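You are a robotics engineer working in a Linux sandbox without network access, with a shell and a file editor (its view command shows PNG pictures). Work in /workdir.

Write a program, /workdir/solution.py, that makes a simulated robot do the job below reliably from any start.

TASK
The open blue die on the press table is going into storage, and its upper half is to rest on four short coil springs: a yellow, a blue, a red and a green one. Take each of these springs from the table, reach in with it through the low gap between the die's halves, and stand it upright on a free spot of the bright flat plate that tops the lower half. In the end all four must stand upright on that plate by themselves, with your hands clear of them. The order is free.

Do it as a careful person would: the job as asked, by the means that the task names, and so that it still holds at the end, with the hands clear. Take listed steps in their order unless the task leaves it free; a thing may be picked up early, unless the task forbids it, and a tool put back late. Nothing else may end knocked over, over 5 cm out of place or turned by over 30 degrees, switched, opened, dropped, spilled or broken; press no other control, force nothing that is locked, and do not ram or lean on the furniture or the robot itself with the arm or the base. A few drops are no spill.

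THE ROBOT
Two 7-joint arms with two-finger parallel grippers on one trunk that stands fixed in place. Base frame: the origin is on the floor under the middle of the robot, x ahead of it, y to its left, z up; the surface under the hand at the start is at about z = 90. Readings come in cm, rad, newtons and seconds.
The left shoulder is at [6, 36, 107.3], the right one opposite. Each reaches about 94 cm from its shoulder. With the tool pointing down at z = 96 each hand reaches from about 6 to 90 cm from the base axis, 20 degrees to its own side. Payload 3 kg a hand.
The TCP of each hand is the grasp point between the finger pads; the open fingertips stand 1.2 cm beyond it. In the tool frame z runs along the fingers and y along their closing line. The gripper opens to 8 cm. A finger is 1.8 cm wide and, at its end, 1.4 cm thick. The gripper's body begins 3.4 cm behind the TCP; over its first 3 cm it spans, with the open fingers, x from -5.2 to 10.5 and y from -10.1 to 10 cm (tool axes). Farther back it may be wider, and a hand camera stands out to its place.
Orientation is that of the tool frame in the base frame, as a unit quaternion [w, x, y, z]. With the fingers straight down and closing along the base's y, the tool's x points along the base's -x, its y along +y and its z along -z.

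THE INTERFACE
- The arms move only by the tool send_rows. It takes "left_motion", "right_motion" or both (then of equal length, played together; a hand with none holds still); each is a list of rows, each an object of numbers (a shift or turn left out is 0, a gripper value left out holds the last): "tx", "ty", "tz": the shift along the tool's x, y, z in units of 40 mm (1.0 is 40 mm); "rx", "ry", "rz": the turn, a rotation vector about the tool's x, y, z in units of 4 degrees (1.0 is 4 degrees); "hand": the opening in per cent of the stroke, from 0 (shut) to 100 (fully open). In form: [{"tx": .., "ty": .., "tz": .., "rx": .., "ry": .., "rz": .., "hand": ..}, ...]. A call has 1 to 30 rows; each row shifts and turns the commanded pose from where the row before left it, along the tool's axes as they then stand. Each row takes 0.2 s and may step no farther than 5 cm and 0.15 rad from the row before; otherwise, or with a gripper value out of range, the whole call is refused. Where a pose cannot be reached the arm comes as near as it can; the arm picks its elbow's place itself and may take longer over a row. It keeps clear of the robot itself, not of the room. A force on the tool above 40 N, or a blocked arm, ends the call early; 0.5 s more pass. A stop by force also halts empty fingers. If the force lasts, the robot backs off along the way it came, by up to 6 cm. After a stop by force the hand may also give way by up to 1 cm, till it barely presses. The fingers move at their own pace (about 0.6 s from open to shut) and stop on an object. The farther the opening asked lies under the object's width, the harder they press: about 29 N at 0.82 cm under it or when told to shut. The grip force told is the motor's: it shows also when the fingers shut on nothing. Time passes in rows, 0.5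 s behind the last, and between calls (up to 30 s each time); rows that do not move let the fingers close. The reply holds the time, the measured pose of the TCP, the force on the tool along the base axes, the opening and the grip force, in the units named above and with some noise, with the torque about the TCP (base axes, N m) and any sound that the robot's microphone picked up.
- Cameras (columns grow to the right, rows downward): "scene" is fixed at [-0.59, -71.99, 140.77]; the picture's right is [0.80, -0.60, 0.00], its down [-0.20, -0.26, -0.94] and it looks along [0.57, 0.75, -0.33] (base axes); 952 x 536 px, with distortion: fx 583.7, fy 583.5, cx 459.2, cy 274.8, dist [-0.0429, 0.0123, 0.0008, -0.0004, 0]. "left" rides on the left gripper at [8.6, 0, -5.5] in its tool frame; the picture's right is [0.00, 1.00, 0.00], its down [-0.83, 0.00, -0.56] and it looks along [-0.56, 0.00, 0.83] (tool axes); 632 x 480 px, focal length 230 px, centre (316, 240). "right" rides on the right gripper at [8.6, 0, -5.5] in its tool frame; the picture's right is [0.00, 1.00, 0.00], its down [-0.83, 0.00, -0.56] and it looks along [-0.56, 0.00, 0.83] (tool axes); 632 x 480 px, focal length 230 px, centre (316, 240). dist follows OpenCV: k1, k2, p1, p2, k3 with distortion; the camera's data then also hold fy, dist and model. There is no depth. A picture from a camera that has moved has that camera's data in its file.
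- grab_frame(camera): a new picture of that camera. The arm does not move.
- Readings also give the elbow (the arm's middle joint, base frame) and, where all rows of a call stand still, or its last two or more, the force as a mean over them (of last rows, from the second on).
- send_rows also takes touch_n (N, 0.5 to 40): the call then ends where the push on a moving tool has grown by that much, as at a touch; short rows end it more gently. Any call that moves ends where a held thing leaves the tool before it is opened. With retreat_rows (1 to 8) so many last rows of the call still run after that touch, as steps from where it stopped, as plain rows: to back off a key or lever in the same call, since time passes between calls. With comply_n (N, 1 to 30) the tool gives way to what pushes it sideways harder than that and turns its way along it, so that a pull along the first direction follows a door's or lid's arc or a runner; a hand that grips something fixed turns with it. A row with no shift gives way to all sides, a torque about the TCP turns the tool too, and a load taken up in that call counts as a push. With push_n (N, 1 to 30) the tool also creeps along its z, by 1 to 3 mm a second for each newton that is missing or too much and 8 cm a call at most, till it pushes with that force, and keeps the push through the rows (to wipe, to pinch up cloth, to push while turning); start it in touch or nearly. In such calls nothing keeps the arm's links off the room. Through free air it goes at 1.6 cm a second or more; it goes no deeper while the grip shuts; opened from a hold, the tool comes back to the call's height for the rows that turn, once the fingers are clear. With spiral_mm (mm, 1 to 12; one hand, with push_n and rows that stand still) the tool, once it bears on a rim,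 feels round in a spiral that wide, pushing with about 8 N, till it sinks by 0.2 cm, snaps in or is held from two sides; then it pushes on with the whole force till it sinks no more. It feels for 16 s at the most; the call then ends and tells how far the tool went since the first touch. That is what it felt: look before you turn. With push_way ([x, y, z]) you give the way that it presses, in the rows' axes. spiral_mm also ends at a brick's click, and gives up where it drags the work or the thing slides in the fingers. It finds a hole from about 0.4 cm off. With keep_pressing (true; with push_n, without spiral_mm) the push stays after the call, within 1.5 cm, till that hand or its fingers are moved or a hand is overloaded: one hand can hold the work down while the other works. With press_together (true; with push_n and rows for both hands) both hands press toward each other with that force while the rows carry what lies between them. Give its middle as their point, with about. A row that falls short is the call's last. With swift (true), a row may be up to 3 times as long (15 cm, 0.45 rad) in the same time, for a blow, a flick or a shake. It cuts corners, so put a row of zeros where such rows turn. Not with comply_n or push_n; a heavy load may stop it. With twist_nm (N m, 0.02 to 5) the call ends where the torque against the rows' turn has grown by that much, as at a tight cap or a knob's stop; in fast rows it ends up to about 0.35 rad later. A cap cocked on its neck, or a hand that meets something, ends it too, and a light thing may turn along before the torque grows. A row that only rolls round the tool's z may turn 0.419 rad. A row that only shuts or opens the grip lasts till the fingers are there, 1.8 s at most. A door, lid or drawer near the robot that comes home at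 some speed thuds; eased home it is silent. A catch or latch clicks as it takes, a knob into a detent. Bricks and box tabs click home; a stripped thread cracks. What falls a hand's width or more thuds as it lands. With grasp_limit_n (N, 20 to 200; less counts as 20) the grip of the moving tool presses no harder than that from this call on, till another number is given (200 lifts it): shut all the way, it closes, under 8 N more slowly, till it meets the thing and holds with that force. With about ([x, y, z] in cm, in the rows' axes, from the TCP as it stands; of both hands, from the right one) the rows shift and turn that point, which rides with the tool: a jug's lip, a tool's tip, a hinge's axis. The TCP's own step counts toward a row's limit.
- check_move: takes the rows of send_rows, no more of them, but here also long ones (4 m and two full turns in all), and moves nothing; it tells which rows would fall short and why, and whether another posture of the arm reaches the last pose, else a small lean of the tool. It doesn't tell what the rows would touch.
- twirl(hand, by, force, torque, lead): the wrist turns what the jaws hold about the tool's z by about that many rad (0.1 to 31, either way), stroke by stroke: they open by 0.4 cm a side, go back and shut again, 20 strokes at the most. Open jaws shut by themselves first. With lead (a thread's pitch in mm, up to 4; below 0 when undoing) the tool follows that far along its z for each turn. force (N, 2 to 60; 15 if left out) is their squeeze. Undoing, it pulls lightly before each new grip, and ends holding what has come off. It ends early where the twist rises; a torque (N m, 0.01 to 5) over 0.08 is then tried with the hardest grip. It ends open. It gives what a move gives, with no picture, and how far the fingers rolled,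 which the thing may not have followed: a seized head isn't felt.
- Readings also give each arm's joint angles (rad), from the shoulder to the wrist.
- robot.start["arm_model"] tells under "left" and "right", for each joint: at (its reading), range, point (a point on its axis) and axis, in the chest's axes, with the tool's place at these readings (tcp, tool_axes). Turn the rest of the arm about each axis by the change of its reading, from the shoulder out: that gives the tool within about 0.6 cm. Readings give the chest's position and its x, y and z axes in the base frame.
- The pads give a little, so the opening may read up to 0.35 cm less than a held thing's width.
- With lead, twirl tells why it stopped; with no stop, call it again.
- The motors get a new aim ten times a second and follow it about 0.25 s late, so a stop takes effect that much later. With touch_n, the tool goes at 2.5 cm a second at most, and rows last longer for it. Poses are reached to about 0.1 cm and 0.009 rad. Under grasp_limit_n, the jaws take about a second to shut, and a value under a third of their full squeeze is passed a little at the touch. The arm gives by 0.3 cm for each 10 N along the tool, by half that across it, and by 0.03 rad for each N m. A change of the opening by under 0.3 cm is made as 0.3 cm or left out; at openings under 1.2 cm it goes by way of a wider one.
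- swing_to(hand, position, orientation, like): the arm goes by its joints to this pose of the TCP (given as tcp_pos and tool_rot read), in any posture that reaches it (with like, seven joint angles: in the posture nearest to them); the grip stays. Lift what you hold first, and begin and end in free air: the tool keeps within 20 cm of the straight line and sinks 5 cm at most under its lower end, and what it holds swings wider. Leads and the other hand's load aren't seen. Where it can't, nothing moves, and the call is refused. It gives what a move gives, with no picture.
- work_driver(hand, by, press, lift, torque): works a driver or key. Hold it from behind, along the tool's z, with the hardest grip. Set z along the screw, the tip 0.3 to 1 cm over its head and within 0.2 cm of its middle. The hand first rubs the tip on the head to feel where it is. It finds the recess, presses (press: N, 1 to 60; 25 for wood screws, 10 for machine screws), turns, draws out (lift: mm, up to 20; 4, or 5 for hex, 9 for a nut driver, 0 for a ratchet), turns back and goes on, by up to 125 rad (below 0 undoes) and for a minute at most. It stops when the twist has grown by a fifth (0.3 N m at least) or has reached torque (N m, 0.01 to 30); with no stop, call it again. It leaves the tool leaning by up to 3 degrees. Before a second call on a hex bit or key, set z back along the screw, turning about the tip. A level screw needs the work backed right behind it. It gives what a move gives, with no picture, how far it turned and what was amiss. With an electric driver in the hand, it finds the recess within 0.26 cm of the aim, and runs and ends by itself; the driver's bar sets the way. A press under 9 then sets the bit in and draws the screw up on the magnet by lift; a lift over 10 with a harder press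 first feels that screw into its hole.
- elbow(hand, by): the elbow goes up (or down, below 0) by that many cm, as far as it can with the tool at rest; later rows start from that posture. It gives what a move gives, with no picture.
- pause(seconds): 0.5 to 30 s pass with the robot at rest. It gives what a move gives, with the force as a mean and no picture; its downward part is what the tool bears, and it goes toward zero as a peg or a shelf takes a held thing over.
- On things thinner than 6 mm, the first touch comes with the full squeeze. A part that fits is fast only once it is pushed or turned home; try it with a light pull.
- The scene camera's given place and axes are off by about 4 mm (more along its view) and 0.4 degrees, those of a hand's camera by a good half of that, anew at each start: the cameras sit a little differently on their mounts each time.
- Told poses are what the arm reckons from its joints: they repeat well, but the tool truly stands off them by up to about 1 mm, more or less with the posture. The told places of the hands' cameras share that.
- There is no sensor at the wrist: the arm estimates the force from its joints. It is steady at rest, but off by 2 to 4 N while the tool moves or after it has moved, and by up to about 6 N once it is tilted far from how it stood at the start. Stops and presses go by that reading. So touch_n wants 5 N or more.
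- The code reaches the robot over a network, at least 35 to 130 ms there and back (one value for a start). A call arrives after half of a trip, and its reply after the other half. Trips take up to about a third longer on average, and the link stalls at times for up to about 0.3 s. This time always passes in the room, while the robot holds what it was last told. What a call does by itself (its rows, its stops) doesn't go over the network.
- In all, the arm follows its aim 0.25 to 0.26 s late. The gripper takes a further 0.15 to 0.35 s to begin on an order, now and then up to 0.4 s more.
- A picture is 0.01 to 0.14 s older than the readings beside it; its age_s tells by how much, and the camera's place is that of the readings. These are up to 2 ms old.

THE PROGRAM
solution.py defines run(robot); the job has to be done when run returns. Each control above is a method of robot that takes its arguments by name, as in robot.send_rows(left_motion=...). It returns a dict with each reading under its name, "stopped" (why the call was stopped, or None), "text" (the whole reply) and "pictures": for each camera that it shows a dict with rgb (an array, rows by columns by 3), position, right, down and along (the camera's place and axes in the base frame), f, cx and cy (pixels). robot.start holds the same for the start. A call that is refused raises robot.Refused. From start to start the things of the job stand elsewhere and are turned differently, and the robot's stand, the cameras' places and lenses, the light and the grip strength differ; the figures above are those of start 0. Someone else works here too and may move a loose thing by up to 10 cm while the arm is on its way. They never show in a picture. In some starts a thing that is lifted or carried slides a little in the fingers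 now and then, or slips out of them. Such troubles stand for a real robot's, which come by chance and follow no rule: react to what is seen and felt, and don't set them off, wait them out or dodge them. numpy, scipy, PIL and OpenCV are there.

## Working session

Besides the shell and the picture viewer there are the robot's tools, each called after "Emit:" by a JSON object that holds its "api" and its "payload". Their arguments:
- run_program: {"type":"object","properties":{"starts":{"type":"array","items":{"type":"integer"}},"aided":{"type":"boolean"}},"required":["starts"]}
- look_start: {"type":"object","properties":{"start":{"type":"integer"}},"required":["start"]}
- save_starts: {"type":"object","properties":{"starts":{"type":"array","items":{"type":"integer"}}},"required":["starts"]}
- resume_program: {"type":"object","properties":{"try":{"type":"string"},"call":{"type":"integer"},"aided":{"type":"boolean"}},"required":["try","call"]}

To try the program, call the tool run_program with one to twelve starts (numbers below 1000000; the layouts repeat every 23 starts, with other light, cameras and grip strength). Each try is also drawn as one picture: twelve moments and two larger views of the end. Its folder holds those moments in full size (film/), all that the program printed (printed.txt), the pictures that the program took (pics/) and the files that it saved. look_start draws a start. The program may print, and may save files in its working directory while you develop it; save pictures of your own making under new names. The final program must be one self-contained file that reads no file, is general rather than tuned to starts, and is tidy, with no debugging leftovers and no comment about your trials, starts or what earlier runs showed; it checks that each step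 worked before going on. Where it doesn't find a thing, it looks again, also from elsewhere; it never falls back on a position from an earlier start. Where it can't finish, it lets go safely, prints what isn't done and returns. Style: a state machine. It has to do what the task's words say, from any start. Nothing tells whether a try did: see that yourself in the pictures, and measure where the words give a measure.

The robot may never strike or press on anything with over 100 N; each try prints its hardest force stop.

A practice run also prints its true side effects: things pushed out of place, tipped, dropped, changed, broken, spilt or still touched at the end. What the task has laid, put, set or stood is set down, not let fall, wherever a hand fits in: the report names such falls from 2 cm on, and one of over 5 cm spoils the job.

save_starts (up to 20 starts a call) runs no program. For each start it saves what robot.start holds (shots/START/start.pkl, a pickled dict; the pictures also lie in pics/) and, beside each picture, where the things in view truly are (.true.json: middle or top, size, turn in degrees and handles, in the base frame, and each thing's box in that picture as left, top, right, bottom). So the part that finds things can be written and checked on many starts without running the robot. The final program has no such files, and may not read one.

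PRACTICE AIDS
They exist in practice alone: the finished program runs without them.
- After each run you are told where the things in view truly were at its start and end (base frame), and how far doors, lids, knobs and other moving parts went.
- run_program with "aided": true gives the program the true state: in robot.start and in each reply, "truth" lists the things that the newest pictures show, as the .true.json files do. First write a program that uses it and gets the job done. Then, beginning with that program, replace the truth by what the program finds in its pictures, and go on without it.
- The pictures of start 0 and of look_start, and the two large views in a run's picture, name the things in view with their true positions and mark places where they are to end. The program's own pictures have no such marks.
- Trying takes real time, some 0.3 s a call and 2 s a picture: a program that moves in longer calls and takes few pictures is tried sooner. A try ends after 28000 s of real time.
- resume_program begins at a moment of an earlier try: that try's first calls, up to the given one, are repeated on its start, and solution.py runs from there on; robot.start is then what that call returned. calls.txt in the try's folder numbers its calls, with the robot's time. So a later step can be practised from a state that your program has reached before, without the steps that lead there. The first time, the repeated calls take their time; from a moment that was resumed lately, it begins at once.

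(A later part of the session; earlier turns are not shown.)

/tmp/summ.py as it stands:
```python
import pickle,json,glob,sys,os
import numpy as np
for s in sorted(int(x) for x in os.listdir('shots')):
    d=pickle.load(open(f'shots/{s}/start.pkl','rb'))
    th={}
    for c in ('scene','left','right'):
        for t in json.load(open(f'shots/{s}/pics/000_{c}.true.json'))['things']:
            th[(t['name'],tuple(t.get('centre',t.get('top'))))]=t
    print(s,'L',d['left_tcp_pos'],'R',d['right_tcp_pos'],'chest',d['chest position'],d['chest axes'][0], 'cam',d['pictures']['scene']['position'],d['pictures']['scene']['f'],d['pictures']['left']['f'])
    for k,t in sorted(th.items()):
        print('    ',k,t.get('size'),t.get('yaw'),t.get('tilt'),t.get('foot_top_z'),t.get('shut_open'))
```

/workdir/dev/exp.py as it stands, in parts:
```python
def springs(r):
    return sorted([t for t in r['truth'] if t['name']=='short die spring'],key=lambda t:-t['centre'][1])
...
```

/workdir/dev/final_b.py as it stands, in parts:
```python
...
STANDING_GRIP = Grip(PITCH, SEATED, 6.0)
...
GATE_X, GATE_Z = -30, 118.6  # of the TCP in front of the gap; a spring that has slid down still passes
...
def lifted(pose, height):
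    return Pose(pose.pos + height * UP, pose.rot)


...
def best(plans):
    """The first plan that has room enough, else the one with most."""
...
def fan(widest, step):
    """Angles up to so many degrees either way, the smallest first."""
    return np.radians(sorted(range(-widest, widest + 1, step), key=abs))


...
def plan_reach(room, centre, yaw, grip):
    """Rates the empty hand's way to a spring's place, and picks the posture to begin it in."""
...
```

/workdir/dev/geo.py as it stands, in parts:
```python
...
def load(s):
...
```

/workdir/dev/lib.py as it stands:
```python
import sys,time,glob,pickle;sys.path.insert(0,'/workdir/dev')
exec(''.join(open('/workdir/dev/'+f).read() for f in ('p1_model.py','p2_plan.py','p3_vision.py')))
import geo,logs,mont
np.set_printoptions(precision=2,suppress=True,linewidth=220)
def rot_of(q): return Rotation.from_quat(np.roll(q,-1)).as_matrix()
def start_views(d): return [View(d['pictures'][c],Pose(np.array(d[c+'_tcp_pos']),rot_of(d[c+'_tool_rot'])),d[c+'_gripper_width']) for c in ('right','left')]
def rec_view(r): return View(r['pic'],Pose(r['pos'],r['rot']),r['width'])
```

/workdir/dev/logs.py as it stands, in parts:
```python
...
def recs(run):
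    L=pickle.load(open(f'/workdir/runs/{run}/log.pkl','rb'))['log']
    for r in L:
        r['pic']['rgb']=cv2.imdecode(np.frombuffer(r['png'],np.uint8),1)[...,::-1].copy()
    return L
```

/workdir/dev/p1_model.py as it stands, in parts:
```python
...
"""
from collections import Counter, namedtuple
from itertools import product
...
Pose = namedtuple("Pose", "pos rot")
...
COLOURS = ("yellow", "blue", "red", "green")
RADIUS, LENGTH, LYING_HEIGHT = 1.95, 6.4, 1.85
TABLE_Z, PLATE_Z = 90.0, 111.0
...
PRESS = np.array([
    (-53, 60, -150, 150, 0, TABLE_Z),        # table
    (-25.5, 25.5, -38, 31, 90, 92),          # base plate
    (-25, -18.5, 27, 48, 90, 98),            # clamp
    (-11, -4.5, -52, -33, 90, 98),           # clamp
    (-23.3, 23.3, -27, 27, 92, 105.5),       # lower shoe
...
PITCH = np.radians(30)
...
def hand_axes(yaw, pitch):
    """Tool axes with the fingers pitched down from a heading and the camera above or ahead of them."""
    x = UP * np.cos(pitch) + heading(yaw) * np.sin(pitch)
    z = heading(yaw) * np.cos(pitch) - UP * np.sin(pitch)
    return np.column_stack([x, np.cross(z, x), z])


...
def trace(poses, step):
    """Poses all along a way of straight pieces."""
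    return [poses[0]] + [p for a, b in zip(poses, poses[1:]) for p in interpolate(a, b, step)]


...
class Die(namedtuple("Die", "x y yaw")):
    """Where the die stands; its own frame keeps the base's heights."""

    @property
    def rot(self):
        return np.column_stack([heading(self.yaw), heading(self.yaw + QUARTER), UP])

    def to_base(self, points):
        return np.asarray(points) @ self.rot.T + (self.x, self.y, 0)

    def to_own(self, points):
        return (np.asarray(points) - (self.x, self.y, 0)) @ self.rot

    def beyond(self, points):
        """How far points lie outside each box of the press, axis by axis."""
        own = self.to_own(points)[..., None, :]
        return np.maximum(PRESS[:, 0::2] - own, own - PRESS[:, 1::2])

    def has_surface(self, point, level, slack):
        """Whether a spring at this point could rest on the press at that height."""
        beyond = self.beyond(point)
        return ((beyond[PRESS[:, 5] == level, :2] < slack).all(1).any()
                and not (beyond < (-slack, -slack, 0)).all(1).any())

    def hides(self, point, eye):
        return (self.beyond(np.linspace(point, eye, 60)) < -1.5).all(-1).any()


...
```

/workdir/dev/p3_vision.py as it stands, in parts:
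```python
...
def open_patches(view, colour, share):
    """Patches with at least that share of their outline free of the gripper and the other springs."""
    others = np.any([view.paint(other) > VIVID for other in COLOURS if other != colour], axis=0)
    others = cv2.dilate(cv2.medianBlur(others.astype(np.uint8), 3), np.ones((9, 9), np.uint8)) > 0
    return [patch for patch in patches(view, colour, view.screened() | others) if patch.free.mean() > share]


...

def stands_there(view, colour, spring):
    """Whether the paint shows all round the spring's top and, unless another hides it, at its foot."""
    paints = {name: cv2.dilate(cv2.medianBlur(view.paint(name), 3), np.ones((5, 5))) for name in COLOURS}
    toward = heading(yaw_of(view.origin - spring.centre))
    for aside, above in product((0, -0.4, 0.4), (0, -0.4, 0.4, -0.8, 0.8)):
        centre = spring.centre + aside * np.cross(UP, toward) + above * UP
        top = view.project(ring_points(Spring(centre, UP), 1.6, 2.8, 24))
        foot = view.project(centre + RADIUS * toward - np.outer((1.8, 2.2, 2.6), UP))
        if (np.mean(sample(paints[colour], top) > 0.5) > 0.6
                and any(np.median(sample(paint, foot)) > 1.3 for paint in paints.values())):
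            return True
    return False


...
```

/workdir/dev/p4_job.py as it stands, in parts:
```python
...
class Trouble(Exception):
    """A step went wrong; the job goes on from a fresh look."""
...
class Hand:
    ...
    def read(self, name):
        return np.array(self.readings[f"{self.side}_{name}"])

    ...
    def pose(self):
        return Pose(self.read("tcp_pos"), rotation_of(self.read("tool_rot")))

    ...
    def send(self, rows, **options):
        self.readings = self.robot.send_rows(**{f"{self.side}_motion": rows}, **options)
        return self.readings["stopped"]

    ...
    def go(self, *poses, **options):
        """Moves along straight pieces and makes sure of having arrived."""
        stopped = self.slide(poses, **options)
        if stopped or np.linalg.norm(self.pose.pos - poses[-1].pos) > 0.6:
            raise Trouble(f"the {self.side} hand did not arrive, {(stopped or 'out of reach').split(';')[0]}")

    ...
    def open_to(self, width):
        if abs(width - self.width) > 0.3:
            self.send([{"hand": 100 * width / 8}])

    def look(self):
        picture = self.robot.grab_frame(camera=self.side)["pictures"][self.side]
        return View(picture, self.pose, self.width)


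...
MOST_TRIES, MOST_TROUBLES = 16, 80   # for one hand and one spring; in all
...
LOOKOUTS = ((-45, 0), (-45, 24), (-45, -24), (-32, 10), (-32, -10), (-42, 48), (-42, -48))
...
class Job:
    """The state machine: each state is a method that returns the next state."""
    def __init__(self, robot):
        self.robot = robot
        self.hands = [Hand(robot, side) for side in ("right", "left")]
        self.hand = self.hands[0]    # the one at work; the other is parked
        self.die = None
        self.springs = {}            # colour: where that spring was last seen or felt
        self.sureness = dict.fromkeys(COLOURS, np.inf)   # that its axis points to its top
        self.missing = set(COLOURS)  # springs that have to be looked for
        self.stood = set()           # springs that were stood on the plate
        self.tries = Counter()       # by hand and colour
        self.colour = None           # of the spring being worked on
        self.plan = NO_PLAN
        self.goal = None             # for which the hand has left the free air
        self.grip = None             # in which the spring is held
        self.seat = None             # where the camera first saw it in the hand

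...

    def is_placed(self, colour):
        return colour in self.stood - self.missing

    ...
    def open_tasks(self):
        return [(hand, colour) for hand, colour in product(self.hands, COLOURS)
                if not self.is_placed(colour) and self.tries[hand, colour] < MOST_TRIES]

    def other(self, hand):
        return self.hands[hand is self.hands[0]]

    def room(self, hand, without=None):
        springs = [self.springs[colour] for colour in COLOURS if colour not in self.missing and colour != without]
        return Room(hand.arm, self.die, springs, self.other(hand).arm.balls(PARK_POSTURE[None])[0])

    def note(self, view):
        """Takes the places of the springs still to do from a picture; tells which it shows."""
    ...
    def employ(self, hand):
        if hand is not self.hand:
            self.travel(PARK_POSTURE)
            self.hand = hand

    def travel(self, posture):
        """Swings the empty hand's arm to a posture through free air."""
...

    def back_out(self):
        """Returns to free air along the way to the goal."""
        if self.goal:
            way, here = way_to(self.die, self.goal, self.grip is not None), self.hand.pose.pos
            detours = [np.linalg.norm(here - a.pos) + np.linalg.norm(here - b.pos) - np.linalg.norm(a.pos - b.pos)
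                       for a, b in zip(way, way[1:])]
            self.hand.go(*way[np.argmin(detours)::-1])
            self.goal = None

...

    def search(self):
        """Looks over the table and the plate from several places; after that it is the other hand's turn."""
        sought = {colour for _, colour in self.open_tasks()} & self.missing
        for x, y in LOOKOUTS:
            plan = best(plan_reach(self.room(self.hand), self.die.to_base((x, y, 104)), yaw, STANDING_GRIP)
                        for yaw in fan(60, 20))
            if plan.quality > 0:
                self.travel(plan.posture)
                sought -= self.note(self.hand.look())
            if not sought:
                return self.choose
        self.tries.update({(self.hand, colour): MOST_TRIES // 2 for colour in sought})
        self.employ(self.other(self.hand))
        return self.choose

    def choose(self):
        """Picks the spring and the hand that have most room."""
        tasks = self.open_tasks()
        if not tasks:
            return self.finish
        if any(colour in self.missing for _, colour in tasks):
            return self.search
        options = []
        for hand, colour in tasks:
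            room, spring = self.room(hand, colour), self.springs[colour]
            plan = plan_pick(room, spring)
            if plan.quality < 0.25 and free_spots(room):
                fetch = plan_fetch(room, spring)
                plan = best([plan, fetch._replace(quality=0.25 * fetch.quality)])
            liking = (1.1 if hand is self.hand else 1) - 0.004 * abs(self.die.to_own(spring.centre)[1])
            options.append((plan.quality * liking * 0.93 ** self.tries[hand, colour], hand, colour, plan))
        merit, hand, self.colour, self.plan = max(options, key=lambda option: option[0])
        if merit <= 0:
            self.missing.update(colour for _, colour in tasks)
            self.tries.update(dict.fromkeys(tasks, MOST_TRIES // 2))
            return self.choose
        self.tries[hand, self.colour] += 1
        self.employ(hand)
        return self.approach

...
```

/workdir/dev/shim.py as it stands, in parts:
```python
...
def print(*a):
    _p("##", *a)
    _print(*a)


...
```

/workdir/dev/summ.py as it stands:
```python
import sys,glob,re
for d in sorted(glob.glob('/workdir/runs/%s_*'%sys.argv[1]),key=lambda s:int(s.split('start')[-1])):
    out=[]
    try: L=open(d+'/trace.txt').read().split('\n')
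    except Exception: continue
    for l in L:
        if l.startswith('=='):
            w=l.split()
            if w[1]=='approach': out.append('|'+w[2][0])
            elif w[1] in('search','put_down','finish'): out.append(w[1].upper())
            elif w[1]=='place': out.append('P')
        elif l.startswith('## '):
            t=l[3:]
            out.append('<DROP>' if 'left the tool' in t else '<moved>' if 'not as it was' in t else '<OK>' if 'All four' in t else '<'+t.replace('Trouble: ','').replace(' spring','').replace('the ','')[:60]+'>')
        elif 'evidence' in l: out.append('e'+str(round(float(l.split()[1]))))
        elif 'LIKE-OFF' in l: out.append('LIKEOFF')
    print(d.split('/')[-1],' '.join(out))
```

View /tmp/a1.png

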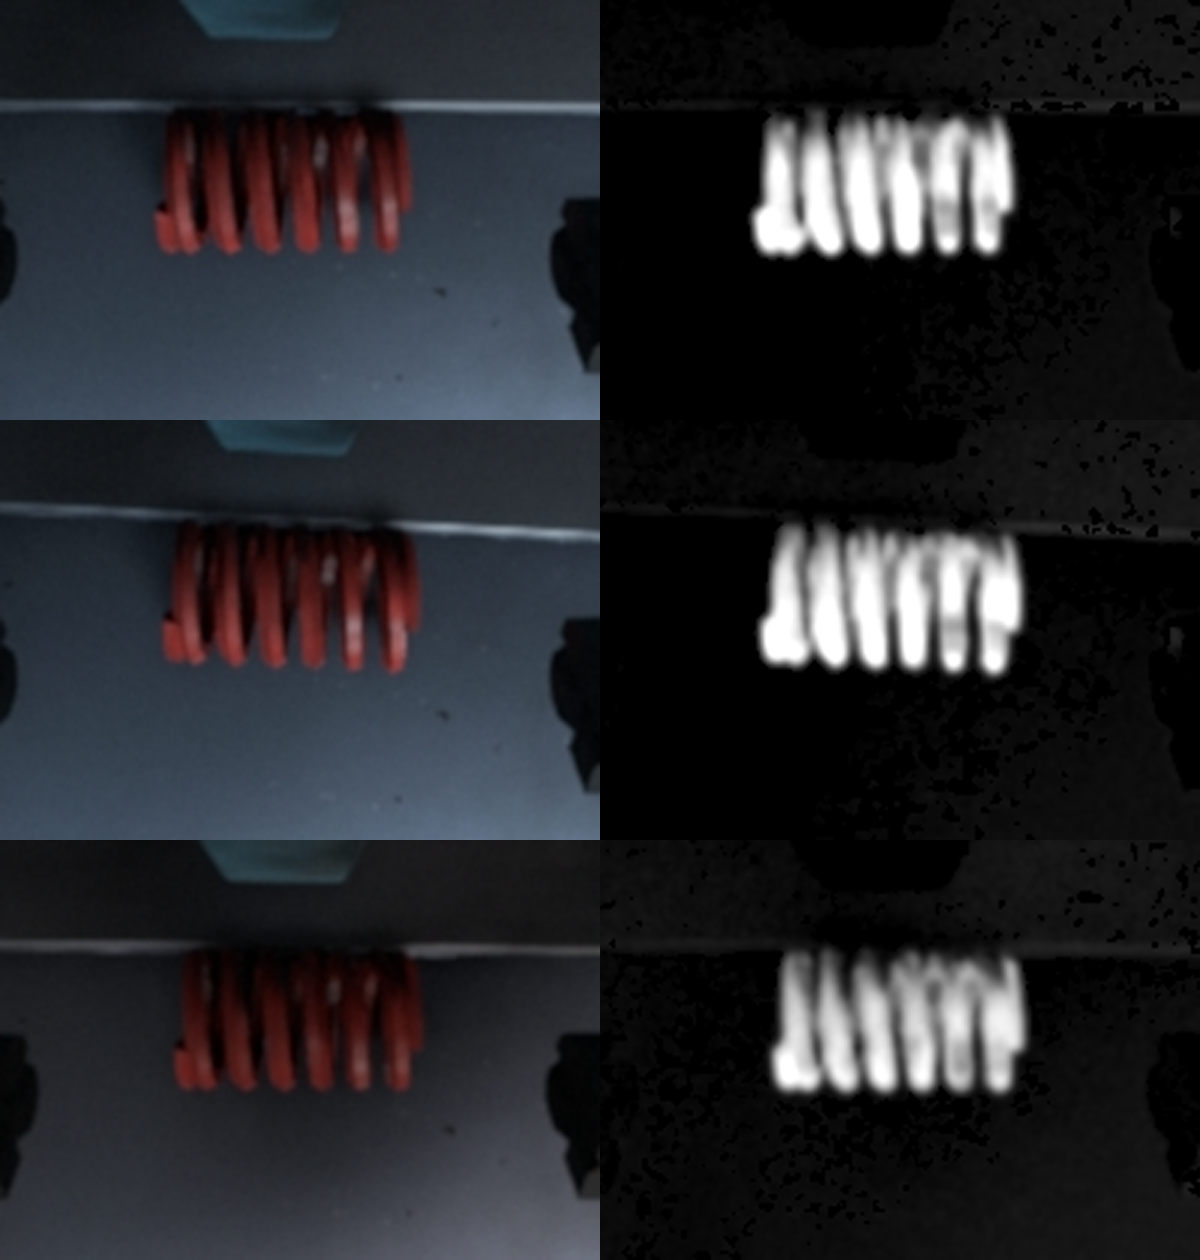

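```bash
cd /workdir; python3 - <<'E'
p='/workdir/dev/p1_model.py'
s=open(p).read()
s=s.replace("return ((beyond[PRESS[:, 5] == level, :2] < slack).all(1).any()","return ((beyond[PRESS[:, 5] == level, :2] < slack - 0.6).all(1).any()")
open(p,'w').write(s)
p='/workdir/dev/p3_vision.py'
s=open(p).read()
s=s.replace('''def stands_there(''','''def glimpse(view, colour, die):
    """The place on the table where that paint shows, however little of it; None if it does not."""
    for patch in open_patches(view, colour, 0):
        ray = view.ray(patch.middle)
        place = view.origin + ray * (TABLE_Z + RADIUS - view.origin[2]) / ray[2]
        if ray[2] < 0 and die.has_surface(place, TABLE_Z, 3) and not die.hides(place, view.origin):
            return place
    return None


def stands_there(''')
open(p,'w').write(s)
p='/workdir/dev/p4_job.py'
s=open(p).read()
a=s.index('    def search(self):'); b=s.index('    def choose(self):')
s=s[:a]+'''    def search(self):
        """Looks over the table and the plate from several places; after that it is the other hand's turn.

        Paint that only peeps out from behind something is looked at again from right above.
        """
        sought = {colour for _, colour in self.open_tasks()} & self.missing
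        for lookout in LOOKOUTS:
            view = self.look_from(*lookout)
            for colour in sorted(sought):
                if view and colour in self.missing and (place := glimpse(view, colour, self.die)) is not None:
                    self.look_from(*self.die.to_own(place)[:2])
            sought &= self.missing
            if not sought:
                return self.choose
        self.tries.update({(self.hand, colour): MOST_TRIES // 2 for colour in sought})
        self.employ(self.other(self.hand))
        return self.choose

'''+s[b:]
s=s.replace('''    def back_out(self):''','''    def look_from(self, x, y):
        """Takes a picture from high over a place before the die and notes it; None if that is out of reach."""
        place = self.die.to_base((min(x, GATE_X - 2), y, 104))
        plan = best(plan_reach(self.room(self.hand), place, yaw, STANDING_GRIP) for yaw in fan(60, 20))
        if plan.quality <= 0:
            return None
        self.travel(plan.posture)
        view = self.hand.look()
        self.note(view)
        return view

    def back_out(self):''')
s=s.replace('''        self.tries = Counter()       # by hand and colour
''','''        self.rounds = defaultdict(Counter)
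''')
s=s.replace('''    def is_placed(self, colour):''','''    @property
    def tries(self):
        """Counts by hand and colour; they begin anew when another spring is out of the way."""
        return self.rounds[len(self.stood)]

    def is_placed(self, colour):''')
open(p,'w').write(s)
p='/workdir/dev/p1_model.py'
s=open(p).read()
s=s.replace("from collections import Counter, namedtuple","from collections import Counter, defaultdict, namedtuple")
open(p,'w').write(s)
E
cat > /tmp/gl.py <<'E'
exec(open('/workdir/dev/lib.py').read())
n=0;bad=0;good=0
for f in sorted(glob.glob('/workdir/runs/0[13][34569]*/log.pkl')):
    run=f.split('/')[-2]
    d=pickle.load(open(f,'rb'))
    if not d.get('truth'): continue
    t=[t for t in d['truth'] if t['name']=='die nest'][0]
    die=Die(t['top'][0],t['top'][1],0.0)
    for r in logs.recs(run):
        if r['state']!='search': continue
        n+=1
        T=[np.array(t['centre']) for t in r['truth'] if t['name']=='short die spring']
        v=rec_view(r)
        for c in COLOURS:
            g=glimpse(v,c,die)
            if g is not None:
                e=min(np.linalg.norm(t-g) for t in T)
                if e>4: bad+=1; print(run,r['n'],c,die.to_own(g),round(e,1))
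                else: good+=1
print(n,good,bad)
E
python3 /tmp/gl.py | tail -30; python3 /tmp/dr2.py 013 014 015 016 017 018 019 020 021 | cut -c1-110; python3 -c "import mujoco" 
```

```text
034_start122 33 red [-34.59  90.36  91.95] 64.6
034_start122 33 green [-51.51 128.71  91.95] 103.0
034_start122 35 green [ -22.47 -125.6    91.95] 99.7
034_start122 46 green [  6.3  -99.16  91.95] 85.3
034_start122 48 red [-34.16  92.28  91.95] 66.5
034_start122 52 green [  -9.76 -139.74   91.95] 116.2
034_start122 59 red [-34.66  90.18  91.95] 64.4
034_start122 59 green [-51.5  127.77  91.95] 102.0
034_start122 61 green [ -23.49 -126.03   91.95] 99.9
034_start122 72 green [  6.22 -98.87  91.95] 85.0
034_start122 74 red [-34.09  92.19  91.95] 66.5
034_start122 78 green [  -9.67 -138.83   91.95] 115.4
034_start125 97 red [-34.81  91.14  91.95] 90.9
034_start125 99 green [ -31.59 -132.84   91.95] 130.3
034_start125 108 red [-34.9   91.29  91.95] 91.1
034_start125 110 red [-34.87  92.31  91.95] 92.0
034_start125 112 green [  8.66 -99.99  91.95] 97.3
034_start125 114 red [-34.31  91.24  91.95] 90.9
034_start125 118 green [  -9.05 -143.43   91.95] 138.5
034_start125 125 red [-34.86  91.13  91.95] 90.9
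034_start125 127 green [ -30.96 -131.7    91.95] 129.1
034_start125 136 red [-34.94  91.17  91.95] 91.0
034_start125 138 red [-34.91  92.16  91.95] 91.9
034_start125 140 green [   8.6  -100.18   91.95] 97.5
034_start125 142 red [-34.32  91.22  91.95] 90.9
034_start125 146 green [  -9.15 -143.4    91.95] 138.5
034_start141 53 green [   7.02 -110.31   91.95] 94.2
034_start151 118 green [-22.45  48.99  91.95] 47.9
034_start153 99 red [-34.93  92.22  91.95] 92.1
166 197 73
016_start120 w 3.57 took at 60 seat [ 0.46  0.   -0.38] h 23 lie d=[-9.3 -4.9]
016_start120 w 3.57 took at 60 seat [ 0.56 -0.04 -0.37] h 21 UP  d=[-14.6 -13.6]
013_start103 w 3.58 took at 60 seat [ 0.35  0.01 -0.08] h 16 lie d=[ 1.3 -2.1]
019_start141 w 3.58 took at 30 seat [ 0.56  0.03 -0.74] h 25 lie d=[-6.7  1.2]
013_start12 w 3.59 took at 60 seat [ 0.44  0.05 -0.28] h 23 LOST
014_start113 w 3.59 took at 30 seat [ 0.55  0.06 -0.17] h 15 UP  d=[0.8 0.2]
016_start120 w 3.61 took at 60 seat [ 0.44 -0.04 -0.1 ] h 20 lie d=[ 1.3 -0.4]
014_start114 w 3.64 took at 30 seat [ 0.29  0.07 -1.08] h 21 lie d=[-2.1  0.8]
014_start121 w 3.72 took at 30 seat [ 0.49  0.26 -0.98] h 19 UP  d=[0.3 0.2]
017_start131 w 3.72 took at 30 seat [ 0.37  0.24 -0.35] h 18 LOST
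017_start124 w 3.73 took at 30 seat [ 0.49 -0.12 -0.19] h 25 UP  d=[-0.2 -0.1]
019_start143 w 3.75 took at 30 seat [ 0.26 -0.03 -0.93] h 22 lie d=[ -0.2 -11.3]
017_start133 w 3.77 took at 30 seat [ 0.4   0.05 -0.53] h 11 lie d=[-1.  -3.5]
013_start107 w 3.84 took at 30 seat [ 0.33 -0.24 -0.87] h 10 UP  d=[ 0.1 -0.2]
013_start107 w 3.84 took at 30 seat [ 0.34 -0.22 -0.85] h 23 LOST
014_start117 w 3.84 took at 30 seat [ 0.34 -0.11 -0.42] h 16 UP  d=[ 0.6 -0.1]
014_start116 w 3.85 took at 30 seat [ 0.46  0.2  -0.35] h 25 UP  d=[-1.3  0.4]
014_start121 w 3.86 took at 30 seat [ 0.32 -0.25 -0.84] h 14 lie d=[-2.2 -5. ]
014_start121 w 3.86 took at 30 seat [ 0.39  0.15 -0.88] h 21 UP  d=[0.1 0.6]
014_start117 w 3.88 took at 30 seat [ 0.3  -0.07 -0.81] h 15 lie d=[-3.7 -6.7]
013_start8 w 3.89 took at 30 seat [ 0.39  0.06 -0.65] h 23 UP  d=[-2.2  0.7]
```

```bash
cd /workdir; python3 - <<'E'
p='/workdir/dev/p3_vision.py'
s=open(p).read()
s=s.replace('''        if ray[2] < 0 and die.has_surface(place, TABLE_Z, 3) and not die.hides(place, view.origin):
''','''        x, y, _ = die.to_own(place)
        if ray[2] < 0 and x > PRESS[0, 0] - 3 and abs(y) < 60 and not die.hides(place, view.origin):
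''')
open(p,'w').write(s)
E
for r in 022_start153 023_start153 024_start153 025_start151 026_start131 027_start151 028_start131 029_start153 030_start153 031_start131 032_start151 033_start131; do echo "== $r"; diff <(sed '/development logging/,$d' runs/$r/solution.py) dev/final_b.py | grep '^<' | cut -c1-150 | head -6; cat runs/$r/printed.txt | cut -c1-100| tail -3; done; ls /tmp/*.py | tr '\n' ' '
```

```text
== 022_start153
< 
< 
< def run(robot):
<     np.set_printoptions(precision=2, suppress=True, linewidth=200)
<     h = Hand(robot, SIDE)
<     p0 = h.pose.pos
None None [([-19.2, 9.6, -20.4], 3, 104.0)]
None None [([-19.2, 9.7, -20.5], 1, 98.0)]
None None [([-19.2, 9.7, -20.5], 0, 96.0)]
== 023_start153
< 
< 
< def run(robot):
<     np.set_printoptions(precision=2, suppress=True, linewidth=200)
<     h = Hand(robot, SIDE)
<     p0 = h.pose.pos
start [52.89  7.7  96.22] 3.59 0.44532065639625606
0 [([0.5, -0.1, 0.1], 1, 113.0)]
7 [([0.5, -0.1, 0.1], 1, 112.0)]
== 024_start153
< 
< 
< def run(robot):
<     np.set_printoptions(precision=2, suppress=True, linewidth=200)
<     h = max((Hand(robot, s) for s in ("left", "right")), key=lambda h: h.pose.pos[0])
<     p0, w = h.pose.pos, h.width
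B [52.89  7.7  96.22] 3.59 3.6 force 20.7
no stop [ 52.91   7.78 118.51] 3.6
== 025_start151
< 
< 
< def run(robot):
<     np.set_printoptions(precision=2, suppress=True, linewidth=200)
<     h = max((Hand(robot, s) for s in ("left", "right")), key=lambda h: h.pose.pos[0])
<     p0, w = h.pose.pos, h.width
B [52.94  1.96 96.18] 3.72 3.74 force 21.6
stopped in row 10 (right hand): the held thing left the tool; the comm [ 52.85   1.97 114.2 ] 3.35
== 026_start131
< 
< 
< def run(robot):
<     np.set_printoptions(precision=2, suppress=True, linewidth=200)
<     h = max((Hand(robot, s) for s in ("left", "right")), key=lambda h: h.pose.pos[0])
<     p0, w = h.pose.pos, h.width
B [52.94 -3.02 96.18] 3.72 3.75 force 16.9
stopped in row 8 (right hand): the held thing left the tool; the comma [ 52.77  -2.96 110.87] 3.45
== 027_start151
< 
< 
< TARGETS = {(42, 10): ((52.92, -3.01, 96.15), -15), (42, 6): ((52.94, 1.96, 96.18), -15), (43, 6): ((52.94, 1.96, 96.18), -15)}
< 
< 
< def run(robot):
delta 0.35 [42.01  5.59 93.17] 3.75 seat [ 0.63  0.02 -0.  ]
stopped in row 10 (r [ 52.69   2.04 114.02]
== 028_start131
< 
< 
< TARGETS = {(42, 10): ((52.92, -3.01, 96.15), -15), (42, 6): ((52.94, 1.96, 96.18), -15), (43, 6): ((52.94, 1.96, 96.18), -15)}
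< 
< 
< def run(robot):
delta 0.35 [42.36  9.79 93.1 ] 3.6 seat [ 0.71 -0.03  0.01]
stopped in row 8 (ri [ 52.6   -2.92 110.82]
== 029_start153
< 
< 
< TARGETS = {(42, 10): ((52.92, -3.01, 96.15), -15), (42, 6): ((52.94, 1.96, 96.18), -15), (43, 6): ((52.94, 1.96, 96.18), -15)}
< 
< 
< def run(robot):
delta 0.35 [44.   12.25 92.21] 3.59 seat [ 0.85 -0.15  0.06]
stopped in row 11 (l [ 52.72   7.67 115.62]
== 030_start153
< 
< 
< TARGETS = {(42, 10): ((52.92, -3.01, 96.15), -15), (42, 6): ((52.94, 1.96, 96.18), -15), (43, 6): ((52.94, 1.96, 96.18), -15)}
< 
< 
< def run(robot):
delta 0.15 [44.   12.25 92.21] 3.59 seat [ 0.68 -0.12  0.  ]
no stop [ 52.72   7.69 118.54]
== 031_start131
< 
< 
< TARGETS = {(42, 10): ((52.92, -3.01, 96.15), -15), (42, 6): ((52.94, 1.96, 96.18), -15), (43, 6): ((52.94, 1.96, 96.18), -15)}
< 
< 
< def run(robot):
delta 0.15 [42.36  9.79 93.1 ] 3.69 seat [ 0.45 -0.02  0.12]
no stop [ 52.68  -2.9  118.59]
== 032_start151
< 
< 
< TARGETS = {(42, 10): ((52.92, -3.01, 96.15), -15), (42, 6): ((52.94, 1.96, 96.18), -15), (43, 6): ((52.94, 1.96, 96.18), -15)}
< 
< 
< def run(robot):
delta 0.6 [42.01  5.59 93.17] 3.77 seat [0.7  0.03 0.01]
no stop [ 52.32   2.09 118.52]
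== 033_start131
< 
< 
< TARGETS = {(42, 10): ((52.92, -3.01, 96.15), -15), (42, 6): ((52.94, 1.96, 96.18), -15), (43, 6): ((52.94, 1.96, 96.18), -15)}
< 
< 
< def run(robot):
delta 0.6 [42.36  9.79 93.1 ] 3.69 seat [ 0.92 -0.07  0.07]
no stop [ 52.34  -2.87 118.61]
/tmp/a1.py /tmp/a2.py /tmp/c1.py /tmp/d1.py /tmp/d2.py /tmp/die1.py /tmp/die2.py /tmp/dr.py /tmp/dr2.py /tmp/e1.py /tmp/e10.py /tmp/e11.py /tmp/e12.py /tmp/e2.py /tmp/e3.py /tmp/e4.py /tmp/e5.py /tmp/e6.py /tmp/e7.py /tmp/e8.py /tmp/e9.py /tmp/exp141.py /tmp/expf.py /tmp/expg.py /tmp/gl.py /tmp/l.py /tmp/m1.py /tmp/mode.py /tmp/mv.py /tmp/reg.py /tmp/reg2.py /tmp/s1.py /tmp/s2.py /tmp/s3.py /tmp/s4.py /tmp/s5.py /tmp/s6.py /tmp/summ.py /tmp/t.py /tmp/t1.py /tmp/t2.py /tmp/t3.py /tmp/t4.py /tmp/t5.py /tmp/t6.py /tmp/t7.py /tmp/t8.py /tmp/v1.py /tmp/v2.py /tmp/v3.py /tmp/v4.py /tmp/v5.py /tmp/v6.py /tmp/var.py /tmp/wb.py /tmp/wb2.py /tmp/z1.py 
```

```bash
cd /workdir; cat runs/022_start153/printed.txt | cut -c1-150; sed -n '/^def run/,$p' runs/022_start153/solution.py | tail -25; cat runs/023_start153/printed.txt | cut -c1-150; tail -25 runs/023_start153/solution.py
```

```text
start [52.88  7.69 96.22] 3.59 0.4455484698995255
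None None [([-16.9, 8.9, -18.4], 44, 95.0)]
None None [([-17.3, 9.3, -17.6], 36, 98.0)]
None None [([-17.5, 9.6, -20.0], 30, 99.0)]
None None [([-17.7, 10.4, -18.7], 26, 99.0)]
None None [([-17.9, 11.2, -19.8], 26, 99.0)]
None None [([-17.9, 11.5, -19.4], 28, 99.0)]
None None [([-17.9, 11.5, -19.7], 28, 99.0)]
None None [([-17.7, 11.1, -19.9], 27, 99.0)]
None None [([-17.6, 10.8, -20.0], 26, 99.0)]
None None [([-17.8, 10.5, -20.0], 24, 99.0)]
None None [([-18.1, 10.1, -20.1], 18, 100.0)]
None None [([-18.9, 9.8, -20.2], 10, 102.0)]
None None [([-19.6, 10.0, -20.3], 7, 103.0)]
None None [([-20.0, 10.7, -20.1], 13, 103.0)]
None None [([-19.6, 11.0, -20.2], 13, 104.0)]
None None [([-19.0, 10.6, -20.3], 6, 106.0)]
None None [([-19.0, 9.9, -20.3], 7, 106.0)]
None None [([-19.2, 9.6, -20.4], 3, 104.0)]
None None [([-19.2, 9.7, -20.5], 1, 98.0)]
None None [([-19.2, 9.7, -20.5], 0, 96.0)]
def run(robot):
    Job(robot).run()


def run(robot):
    np.set_printoptions(precision=2, suppress=True, linewidth=200)
    h = Hand(robot, SIDE)
    p0 = h.pose.pos
    print("start", p0, h.width, np.degrees(yaw_of(h.pose.rot[:, 2])))
    h.slide([lifted(h.pose, 17.5)], step=4.5)
    last = None
    for i in range(26):
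        r = robot.grab_frame(camera=SIDE)
        s = [t for t in r.get("truth") or [] if t["name"] == "short die spring" and t["centre"][0] < p0[0] + 12 and abs(t["centre"][1] - p0[1]) < 14]
        line = str([(np.round(np.array(t["centre"]) - h.pose.pos, 1).tolist(), t["tilt"], t["yaw"]) for t in s])
        if line != last:
            print(r.get("t"), r.get(SIDE + "_gripper_width"), line)
        last = line
SIDE = "left"
start [52.89  7.7  96.22] 3.59 0.44532065639625606
0 [([0.5, -0.1, 0.1], 1, 113.0)]
7 [([0.5, -0.1, 0.1], 1, 112.0)]
                    break
                state = self.recover if troubles < MOST_TROUBLES else self.finish
        undone = [colour for colour in COLOURS if not self.is_placed(colour)]
        print(f"Not on the plate: {', '.join(undone)}." if undone else "All four springs stand on the plate.")


def run(robot):
    Job(robot).run()


def run(robot):
    np.set_printoptions(precision=2, suppress=True, linewidth=200)
    h = Hand(robot, SIDE)
    p0 = h.pose.pos
    print("start", p0, h.width, np.degrees(yaw_of(h.pose.rot[:, 2])))
    h.slide([lifted(h.pose, 8.9)], step=4.5)
    last = None
    for i in range(32):
        r = robot.grab_frame(camera=SIDE)
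        s = [t for t in r.get("truth") or [] if t["name"] == "short die spring" and t["centre"][0] < p0[0] + 12 and abs(t["centre"][1] - p0[1]) < 14]
        line = str([(np.round(np.array(t["centre"]) - h.pose.pos, 1).tolist(), t["tilt"], t["yaw"]) for t in s])
        if line != last:
            print(i, line)
        last = line
SIDE = "left"
```

```bash
cd /workdir; cat dev/build.sh; python3 dev/summ.py 021 | sed -E 's/ e-?[0-9]+//g' | cut -c1-160; cat > /tmp/drop.py <<'E'


MOST_TRIES = 60
_R = np.random.default_rng(5)
_N = [0]


def _enter(self):
    hand = self.hand
    _N[0] += 1
    x = (-30, -35)[_N[0] % 2]
    tilt = _R.choice([-8, -3, 3, 8])
    p = Pose(self.die.to_base((x, 0, 116)), hand_axes(0.0, PITCH))
    hand.go(lifted(hand.pose, 14), p, Pose(p.pos, hand_axes(0.0, PITCH + np.radians(tilt))), step=3)
    hand.open_to(6)
    hand.send([{}] * 6)
    p0 = hand.pose.pos
    r = self.robot.grab_frame(camera=hand.side)
    old = [s.centre for c, s in self.springs.items() if c != self.colour]
    T = [t for t in r["truth"] if t["name"] == "short die spring" and min(np.linalg.norm(np.array(t["centre"]) - o) for o in old) > 1.5]
    print("DROP", x, tilt, [(np.round(np.array(t["centre"]) - p0, 1).tolist(), t["tilt"]) for t in T])
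    if _N[0] >= 24:
        return None
    raise Trouble("dropped")


Job.enter = _enter
E
dev/build.sh dev/shim.py /tmp/drop.py
```

```text
#!/bin/bash
cd /workdir; cat dev/p1_model.py dev/p2_plan.py dev/p3_vision.py dev/p4_job.py "$@" > solution.py; python3 -c "import solution"; rm -rf __pycache__
```

```bash
cd /workdir; for d in runs/021_start*; do echo $d $(grep -c Trouble $d/printed.txt); done
```

```text
runs/021_start148 2
runs/021_start149 0
runs/021_start150 2
runs/021_start151 5
runs/021_start152 0
runs/021_start153 4
runs/021_start154 0
runs/021_start155 2
runs/021_start156 2
runs/021_start157 0
runs/021_start158 0
runs/021_start159 0
```

Emit:
{"api": "run_program", "payload": {"starts": [149,152,154,157], "aided": true}}

```text
start 149: the program ran to its end; ended at 839 s after 447 calls; force stops 0; side effects: spring tipped; spring tipped; spring tipped; spring tipped; spring on the floor; spring on the floor; picture: runs/035_start149/film.png
truly, at the start (base frame, cm): short die spring middle [43.9, 26.6, 93.2], turned 14.0 degrees; die nest top [83.0, 8.0, 111.0], turned -90.0 degrees; short die spring middle [42.3, -21.8, 93.2], turned 80.0 degrees; short die spring middle [43.0, 11.9, 93.2], turned -161.0 degrees; short die spring middle [44.3, -5.7, 93.2], turned -23.0 degrees
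truly, at the end (base frame, cm): short die spring middle [18.0, 17.9, 1.8], turned 42.0 degrees; die nest top [83.0, 8.0, 111.0], turned -90.0 degrees; short die spring middle [21.4, 23.9, 1.8], turned -56.0 degrees
truly, parts that move: die lifter pad slides from 0 (shut) to 52 (open) mm: -0 at the start, -0 to -0 on the way, -0 at the end
DROP -35 3 [([-41.1, 19.1, -114.2], 90)]
Trouble: dropped.
DROP -30 8 [([-34.5, 10.2, -114.2], 90), ([-46.2, 19.1, -114.2], 90)]
Trouble: dropped.
DROP -35 -8 [([-29.5, 10.1, -114.2], 90), ([-41.2, 19.0, -114.2], 90), ([-1.2, -4.1, -24.2], 90)]
Trouble: dropped.
DROP -30 8 [([-34.4, 10.2, -114.2], 90), ([-15.8, -1.8, -22.8], 180), ([-46.2, 19.0, -114.2], 90)]
Trouble: dropped.
DROP -35 -3 [([-29.6, 10.2, -114.2], 90), ([3.9, -0.8, -24.2], 90), ([-41.3, 19.1, -114.2], 90), ([-4.4, -5.5, -24.2], 90)]
Trouble: dropped.
DROP -30 3 [([-34.5, 10.1, -114.2], 90), ([-3.0, -0.4, -24.2], 90), ([-46.2, 19.0, -114.2], 90), ([0.6, -6.1, -24.2], 90)]
Trouble: dropped.
DROP -35 3 [([-29.5, 10.1, -114.2], 90), ([-35.0, 3.9, -109.6], 90), ([-41.2, 19.0, -114.2], 90)]
Trouble: dropped.
DROP -30 -3 [([-35.0, 10.0, -114.2], 90), ([-40.0, 4.0, -109.6], 90), ([-46.2, 19.1, -114.2], 90), ([-31.5, 16.1, -114.2], 90)]
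Trouble: dropped.
Not on the plate: yellow, blue, red, green.

start 152: the program ran to its end; ended at 1028 s after 482 calls; force stops 0; side effects: spring tipped; spring tipped; spring tipped; spring tipped; spring on the floor; spring on the floor; picture: runs/035_start152/film.png
truly, at the start (base frame, cm): short die spring middle [49.7, 21.9, 93.2], turned 2.0 degrees; die nest top [88.0, -2.0, 111.0], turned -90.0 degrees; short die spring middle [48.3, -19.4, 93.2], turned 49.0 degrees; short die spring middle [48.1, 3.6, 93.2], turned 6.0 degrees; short die spring middle [49.9, -10.2, 93.2], turned 15.0 degrees
truly, at the end (base frame, cm): short die spring middle [18.2, -7.9, 6.4], turned 19.0 degrees; die nest top [88.0, -2.0, 111.0], turned -90.0 degrees; short die spring middle [20.3, -36.7, 1.8], turned -31.0 degrees; short die spring middle [38.3, -2.5, 1.8], turned 91.0 degrees; short die spring middle [26.0, -15.0, 1.8], turned -46.0 degrees
truly, parts that move: die lifter pad slides from 0 (shut) to 52 (open) mm: -0 at the start, -0 to -0 on the way, -0 at the end
DROP -35 3 [([-27.7, -13.2, -114.2], 90)]
Trouble: dropped.
DROP -30 8 [([-20.4, -0.3, -24.2], 90), ([-32.7, -13.2, -114.2], 90)]
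Trouble: dropped.
DROP -35 -8 [([-8.4, -6.1, -24.2], 90), ([-27.6, -13.2, -114.2], 90)]
Trouble: dropped.
DROP -30 8 [([-38.2, -34.9, -114.2], 90), ([-12.7, 3.2, -24.2], 90), ([-32.5, -13.3, -114.2], 90)]
Trouble: dropped.
Trouble: the green spring is not to be seen.
DROP -35 -3 [([-33.2, -35.0, -114.2], 90), ([-1.4, 1.0, -24.2], 90), ([-27.6, -13.2, -114.2], 90)]
Trouble: dropped.
DROP -30 3 [([-3.5, -7.3, -24.3], 90), ([-38.2, -34.9, -114.3], 90), ([-32.5, -13.2, -114.3], 90)]
Trouble: dropped.
DROP -35 3 [([-33.3, -34.8, -114.2], 90), ([-15.3, -0.6, -114.2], 90), ([-27.6, -13.1, -114.2], 90)]
Trouble: dropped.
DROP -30 -3 [([-40.4, -6.1, -109.6], 90), ([-38.3, -34.8, -114.2], 90), ([-20.3, -0.6, -114.2], 90), ([-32.6, -13.2, -114.2], 90)]
Trouble: dropped.
Not on the plate: yellow, blue, red, green.

start 154: the program ran to its end; ended at 1094 s after 542 calls; force stops 0; side effects: spring tipped; spring tipped; spring tipped; spring tipped; spring on the floor; spring on the floor; picture: runs/035_start154/film.png
truly, at the start (base frame, cm): short die spring middle [42.6, 9.5, 93.2], turned -59.0 degrees; die nest top [83.0, -2.0, 111.0], turned -90.0 degrees; short die spring middle [42.9, -34.1, 93.2], turned 47.0 degrees; short die spring middle [45.1, -4.8, 93.2], turned -25.0 degrees; short die spring middle [43.6, -15.0, 93.2], turned -123.0 degrees
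truly, at the end (base frame, cm): short die spring middle [29.4, -3.0, 1.8], turned 68.0 degrees; die nest top [83.0, -2.0, 111.0], turned -90.0 degrees; short die spring middle [28.6, -52.3, 1.8], turned -149.0 degrees
truly, parts that move: die lifter pad slides from 0 (shut) to 52 (open) mm: -0 at the start, -0 to -0 on the way, -0 at the end
DROP -35 3 [([-19.1, -50.5, -114.2], 90)]
Trouble: dropped.
DROP -30 8 [([-17.8, -1.0, -22.8], 180), ([-24.1, -50.6, -114.2], 90)]
Trouble: dropped.
DROP -35 -8 [([-19.0, -50.4, -114.2], 90), ([6.4, 15.2, -24.9], 90)]
Trouble: dropped.
DROP -30 8 [([-17.7, 3.2, -24.2], 90), ([-24.1, -50.5, -114.2], 90)]
Trouble: dropped.
DROP -35 -3 [([-8.1, -2.3, -24.1], 90), ([-19.0, -50.3, -114.1], 90), ([6.4, 15.3, -24.8], 90)]
Trouble: dropped.
DROP -30 3 [([-18.0, -0.2, -24.2], 90), ([-24.0, -50.5, -114.2], 90)]
Trouble: dropped.
DROP -35 3 []
Trouble: dropped.
DROP -30 -3 []
Trouble: dropped.
DROP -35 8 [([-18.2, -1.1, -114.2], 90), ([-37.2, -0.6, -98.8], 180), ([-19.0, -50.4, -114.2], 90)]
Trouble: dropped.
DROP -30 -8 []
Trouble: dropped.
Not on the plate: yellow, blue, red, green.

start 157: the program ran to its end; ended at 1518 s after 650 calls; force stops 0; side effects: spring tipped; spring tipped; spring tipped; spring tipped; spring on the floor; spring on the floor; picture: runs/035_start157/film.png
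truly, at the start (base frame, cm): short die spring middle [47.8, 30.5, 93.2], turned -109.0 degrees; die nest top [88.0, 8.0, 111.0], turned -90.0 degrees; short die spring middle [49.0, -24.6, 93.2], turned 53.0 degrees; short die spring middle [49.0, 13.2, 93.2], turned -60.0 degrees; short die spring middle [49.1, -6.4, 93.2], turned -142.0 degrees
truly, at the end (base frame, cm): short die spring middle [34.5, 9.9, 1.8], turned -116.0 degrees; die nest top [88.0, 8.0, 111.0], turned -90.0 degrees; short die spring middle [16.1, 48.8, 1.8], turned 64.0 degrees; short die spring middle [36.3, -6.1, 1.8], turned 91.0 degrees; short die spring middle [18.0, 5.1, 6.4], turned -49.0 degrees
truly, parts that move: die lifter pad slides from 0 (shut) to 52 (open) mm: -0 at the start, -0 to -0 on the way, -0 at the end
DROP -35 3 [([-16.8, -14.4, -114.2], 90)]
Trouble: dropped.
Trouble: the red spring has slid in the fingers.
Trouble: the left hand did not arrive, stopped in row 5 (left hand): the held thing left the tool.
DROP -30 8 [([-21.8, -14.4, -114.3], 90), ([-20.8, 2.0, -24.3], 90)]
Trouble: dropped.
DROP -35 -8 [([2.9, 15.0, -24.8], 90), ([-16.8, -14.4, -114.2], 90)]
Trouble: dropped.
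Trouble: the right hand did not arrive, stopped in row 9 (right hand): the held thing left the tool.
Trouble: the right hand did not arrive, stopped in row 13 (right hand): the held thing left the tool.
Trouble: the right hand did not arrive, stopped in row 22 (right hand): the held thing left the tool.
Trouble: the right hand did not arrive, stopped in row 1 (right hand): the held thing left the tool.
DROP -30 8 [([-21.8, -14.5, -114.2], 90), ([-40.1, -3.3, -109.6], 90)]
Trouble: dropped.
Trouble: the green spring has left the fingers.
Trouble: the green spring has left the fingers.
DROP -35 -3 [([1.3, 1.9, -24.1], 90), ([-16.8, -14.4, -114.1], 90), ([-35.1, -3.2, -109.5], 90)]
Trouble: dropped.
Trouble: the left hand did not arrive, stopped in row 1 (left hand): the held thing left the tool.
Trouble: the left hand did not arrive, stopped in row 23 (left hand): the held thing left the tool.
Trouble: the left hand did not arrive, stopped in row 16 (left hand): the held thing left the tool.
Trouble: the left hand did not arrive, stopped in row 7 (left hand): the held thing left the tool.
DROP -30 3 [([-20.3, 17.1, -24.3], 90), ([-21.9, -14.4, -114.3], 90), ([-40.2, -3.2, -109.7], 90)]
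Trouble: dropped.
DROP -35 3 [([-18.6, 1.6, -114.2], 90), ([-16.8, -14.4, -114.2], 90), ([-35.1, -3.2, -109.6], 90)]
Trouble: dropped.
Trouble: the right hand did not arrive, stopped in row 13 (right hand): the held thing left the tool.
Trouble: the right hand did not arrive, stopped in row 6 (right hand): the held thing left the tool.
Trouble: the left hand did not arrive, stopped in row 2 (left hand): the held thing left the tool.
DROP -30 -3 [([-23.8, 1.4, -114.2], 90), ([-42.2, 40.5, -114.1], 90), ([-22.0, -14.6, -114.2], 90), ([-40.3, -3.4, -109.6], 90)]
Trouble: dropped.
Not on the plate: yellow, blue, red, green.
```

```bash
cd /workdir; cat > /tmp/dr3.py <<'E'
import glob,re,numpy as np,sys,pickle
rows=[]
for d in sorted(sum([glob.glob('/workdir/runs/%s_start*'%p) for p in sys.argv[1:]],[])):
    try: L=open(d+'/trace.txt').read().split('\n')
    except Exception: continue
    state=None;w=None;inn=None;pg=None;pc=None
    for i,l in enumerate(L):
        if l.startswith('=='): state,col=l.split()[1:3]
        m=re.match(r'\s+\d+ (\w+) +(\w) t=([\d.]+) \[([^\]]*)\] yaw (\S+) pitch (\S+) .* w ([\d.]+)',l)
        k=re.search(r't(\d+) IN(\[[^\]]*\])',l)
        if k: inn=k.groups()
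        if m and state=='take' and pg is None: pg=float(m[6])
        if l.startswith('== approach'): pg=None;inn=None
        if m and 'left the tool' in l:
            p=np.array(m[4].split(),float);after=None
            for k in L[i:]:
                if k.startswith('== choose') and "'%s'"%col not in k.split('{')[0]:
                    after=re.search(r"'%s': '([^']*)'"%col,k)[1];break
            if p[2]>103 and abs(float(m[6])-30)<2 and inn:
                if after:
                    q=np.array(re.match(r'\[([^\]]*)\]',after)[1].split(),float);res='%s d=%s'%('UP ' if after.count('[')==1 else 'lie',np.round(q[:2]-p[:2],1))
                else: res='LOST'
                print('%s w %.2f pg %.1f pnow %s yaw %s tilt %s %s h %.0f %s'%(d.split('/')[-1],w,pg,m[6],m[5],*inn,p[2]-93.2,res))
        elif m: w=float(m[7])
E
python3 /tmp/dr3.py 012 013 015 016 019 034; python3 -c "import mujoco" 2>&1 | tail -1
```

```text
012_start0 w 3.61 pg 30.2 pnow 29.8 yaw -10 tilt 1 [ 0.28 -0.01 -0.01] h 20 lie d=[-5.   1.7]
012_start0 w 3.80 pg 30.0 pnow 30.2 yaw -15 tilt 0 [ 0.2  -0.03 -0.08] h 18 lie d=[ 2.9 17.8]
012_start103 w 3.67 pg 30.1 pnow 29.9 yaw -10 tilt 0 [ 0.33 -0.02  0.05] h 17 lie d=[-1.3 18.4]
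012_start111 w 3.59 pg 29.7 pnow 30.1 yaw 11 tilt 0 [ 0.54 -0.   -0.03] h 16 lie d=[-18.5  -4.1]
012_start15 w 3.75 pg 29.9 pnow 30.2 yaw -15 tilt 0 [ 0.64 -0.13  0.06] h 23 UP  d=[-3.   0.4]
012_start17 w 3.72 pg 30.1 pnow 30.0 yaw -10 tilt 0 [ 0.06  0.02 -0.02] h 23 lie d=[ 1.9 -6. ]
012_start2 w 3.87 pg 30.3 pnow 30.1 yaw -14 tilt 0 [ 0.2   0.05 -0.  ] h 21 lie d=[-4.7 -5.8]
013_start103 w 3.58 pg 60.0 pnow 30.2 yaw 0 tilt 1 [ 0.55 -0.07  0.42] h 16 lie d=[ 1.3 -2.1]
013_start107 w 3.84 pg 30.3 pnow 30.1 yaw -15 tilt 0 [ 0.14 -0.03 -0.11] h 23 LOST
013_start107 w 3.84 pg 29.9 pnow 30.0 yaw -14 tilt 1 [ 0.16  0.   -0.08] h 10 UP  d=[ 0.1 -0.2]
013_start12 w 3.59 pg 59.8 pnow 30.3 yaw 1 tilt 1 [0.52 0.05 0.05] h 23 LOST
013_start8 w 3.89 pg 29.9 pnow 29.8 yaw -15 tilt 1 [ 0.27 -0.08  0.  ] h 23 UP  d=[-2.2  0.7]
016_start120 w 3.57 pg 60.2 pnow 30.3 yaw 0 tilt 0 [ 0.42  0.03 -0.02] h 23 lie d=[-9.3 -4.9]
016_start120 w 3.57 pg 59.8 pnow 30.3 yaw 1 tilt 0 [ 0.49 -0.02  0.  ] h 21 UP  d=[-14.6 -13.6]
016_start120 w 3.61 pg 59.9 pnow 30.0 yaw 0 tilt 0 [0.37 0.01 0.14] h 20 lie d=[ 1.3 -0.4]
019_start141 w 3.58 pg 30.2 pnow 30.1 yaw -14 tilt 0 [ 0.54  0.   -0.05] h 25 lie d=[-6.7  1.2]
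019_start143 w 3.75 pg 30.4 pnow 30.1 yaw 15 tilt 0 [-0.05 -0.01  0.02] h 22 lie d=[ -0.2 -11.3]
034_start114 w 3.88 pg 30.0 pnow 30.2 yaw -14 tilt 1 [ 0.6  -0.03 -0.05] h 25 lie d=[1.  8.8]
034_start117 w 3.84 pg 30.3 pnow 30.0 yaw -15 tilt 1 [ 0.64 -0.   -0.05] h 25 UP  d=[-2.7  0.9]
034_start122 w 3.84 pg 30.2 pnow 29.8 yaw -5 tilt 0 [ 0.69  0.1  -0.05] h 11 lie d=[-7.5  2.7]
034_start125 w 3.58 pg 30.3 pnow 30.3 yaw 1 tilt 0 [0.82 0.01 0.11] h 21 LOST
034_start141 w 3.84 pg 30.0 pnow 29.7 yaw 16 tilt 0 [ 0.47 -0.03  0.03] h 23 UP  d=[0.8 0.3]
034_start141 w 3.62 pg 29.9 pnow 30.2 yaw 15 tilt 0 [ 0.78 -0.03 -0.  ] h 13 UP  d=[0.6 0.1]
034_start141 w 3.84 pg 30.0 pnow 30.0 yaw 1 tilt 1 [ 0.58 -0.   -0.04] h 14 UP  d=[ 0.5 -0. ]
034_start143 w 3.58 pg 30.3 pnow 29.8 yaw -15 tilt 0 [ 0.69 -0.   -0.03] h 22 UP  d=[ 0.9 -0.3]
034_start143 w 3.58 pg 29.7 pnow 30.4 yaw 15 tilt 1 [0.55 0.04 0.03] h 10 lie d=[-0.4 -0.8]
034_start153 w 3.59 pg 30.4 pnow 30.0 yaw 0 tilt 1 [ 0.69 -0.15  0.08] h 10 UP  d=[0.4 0.3]
```

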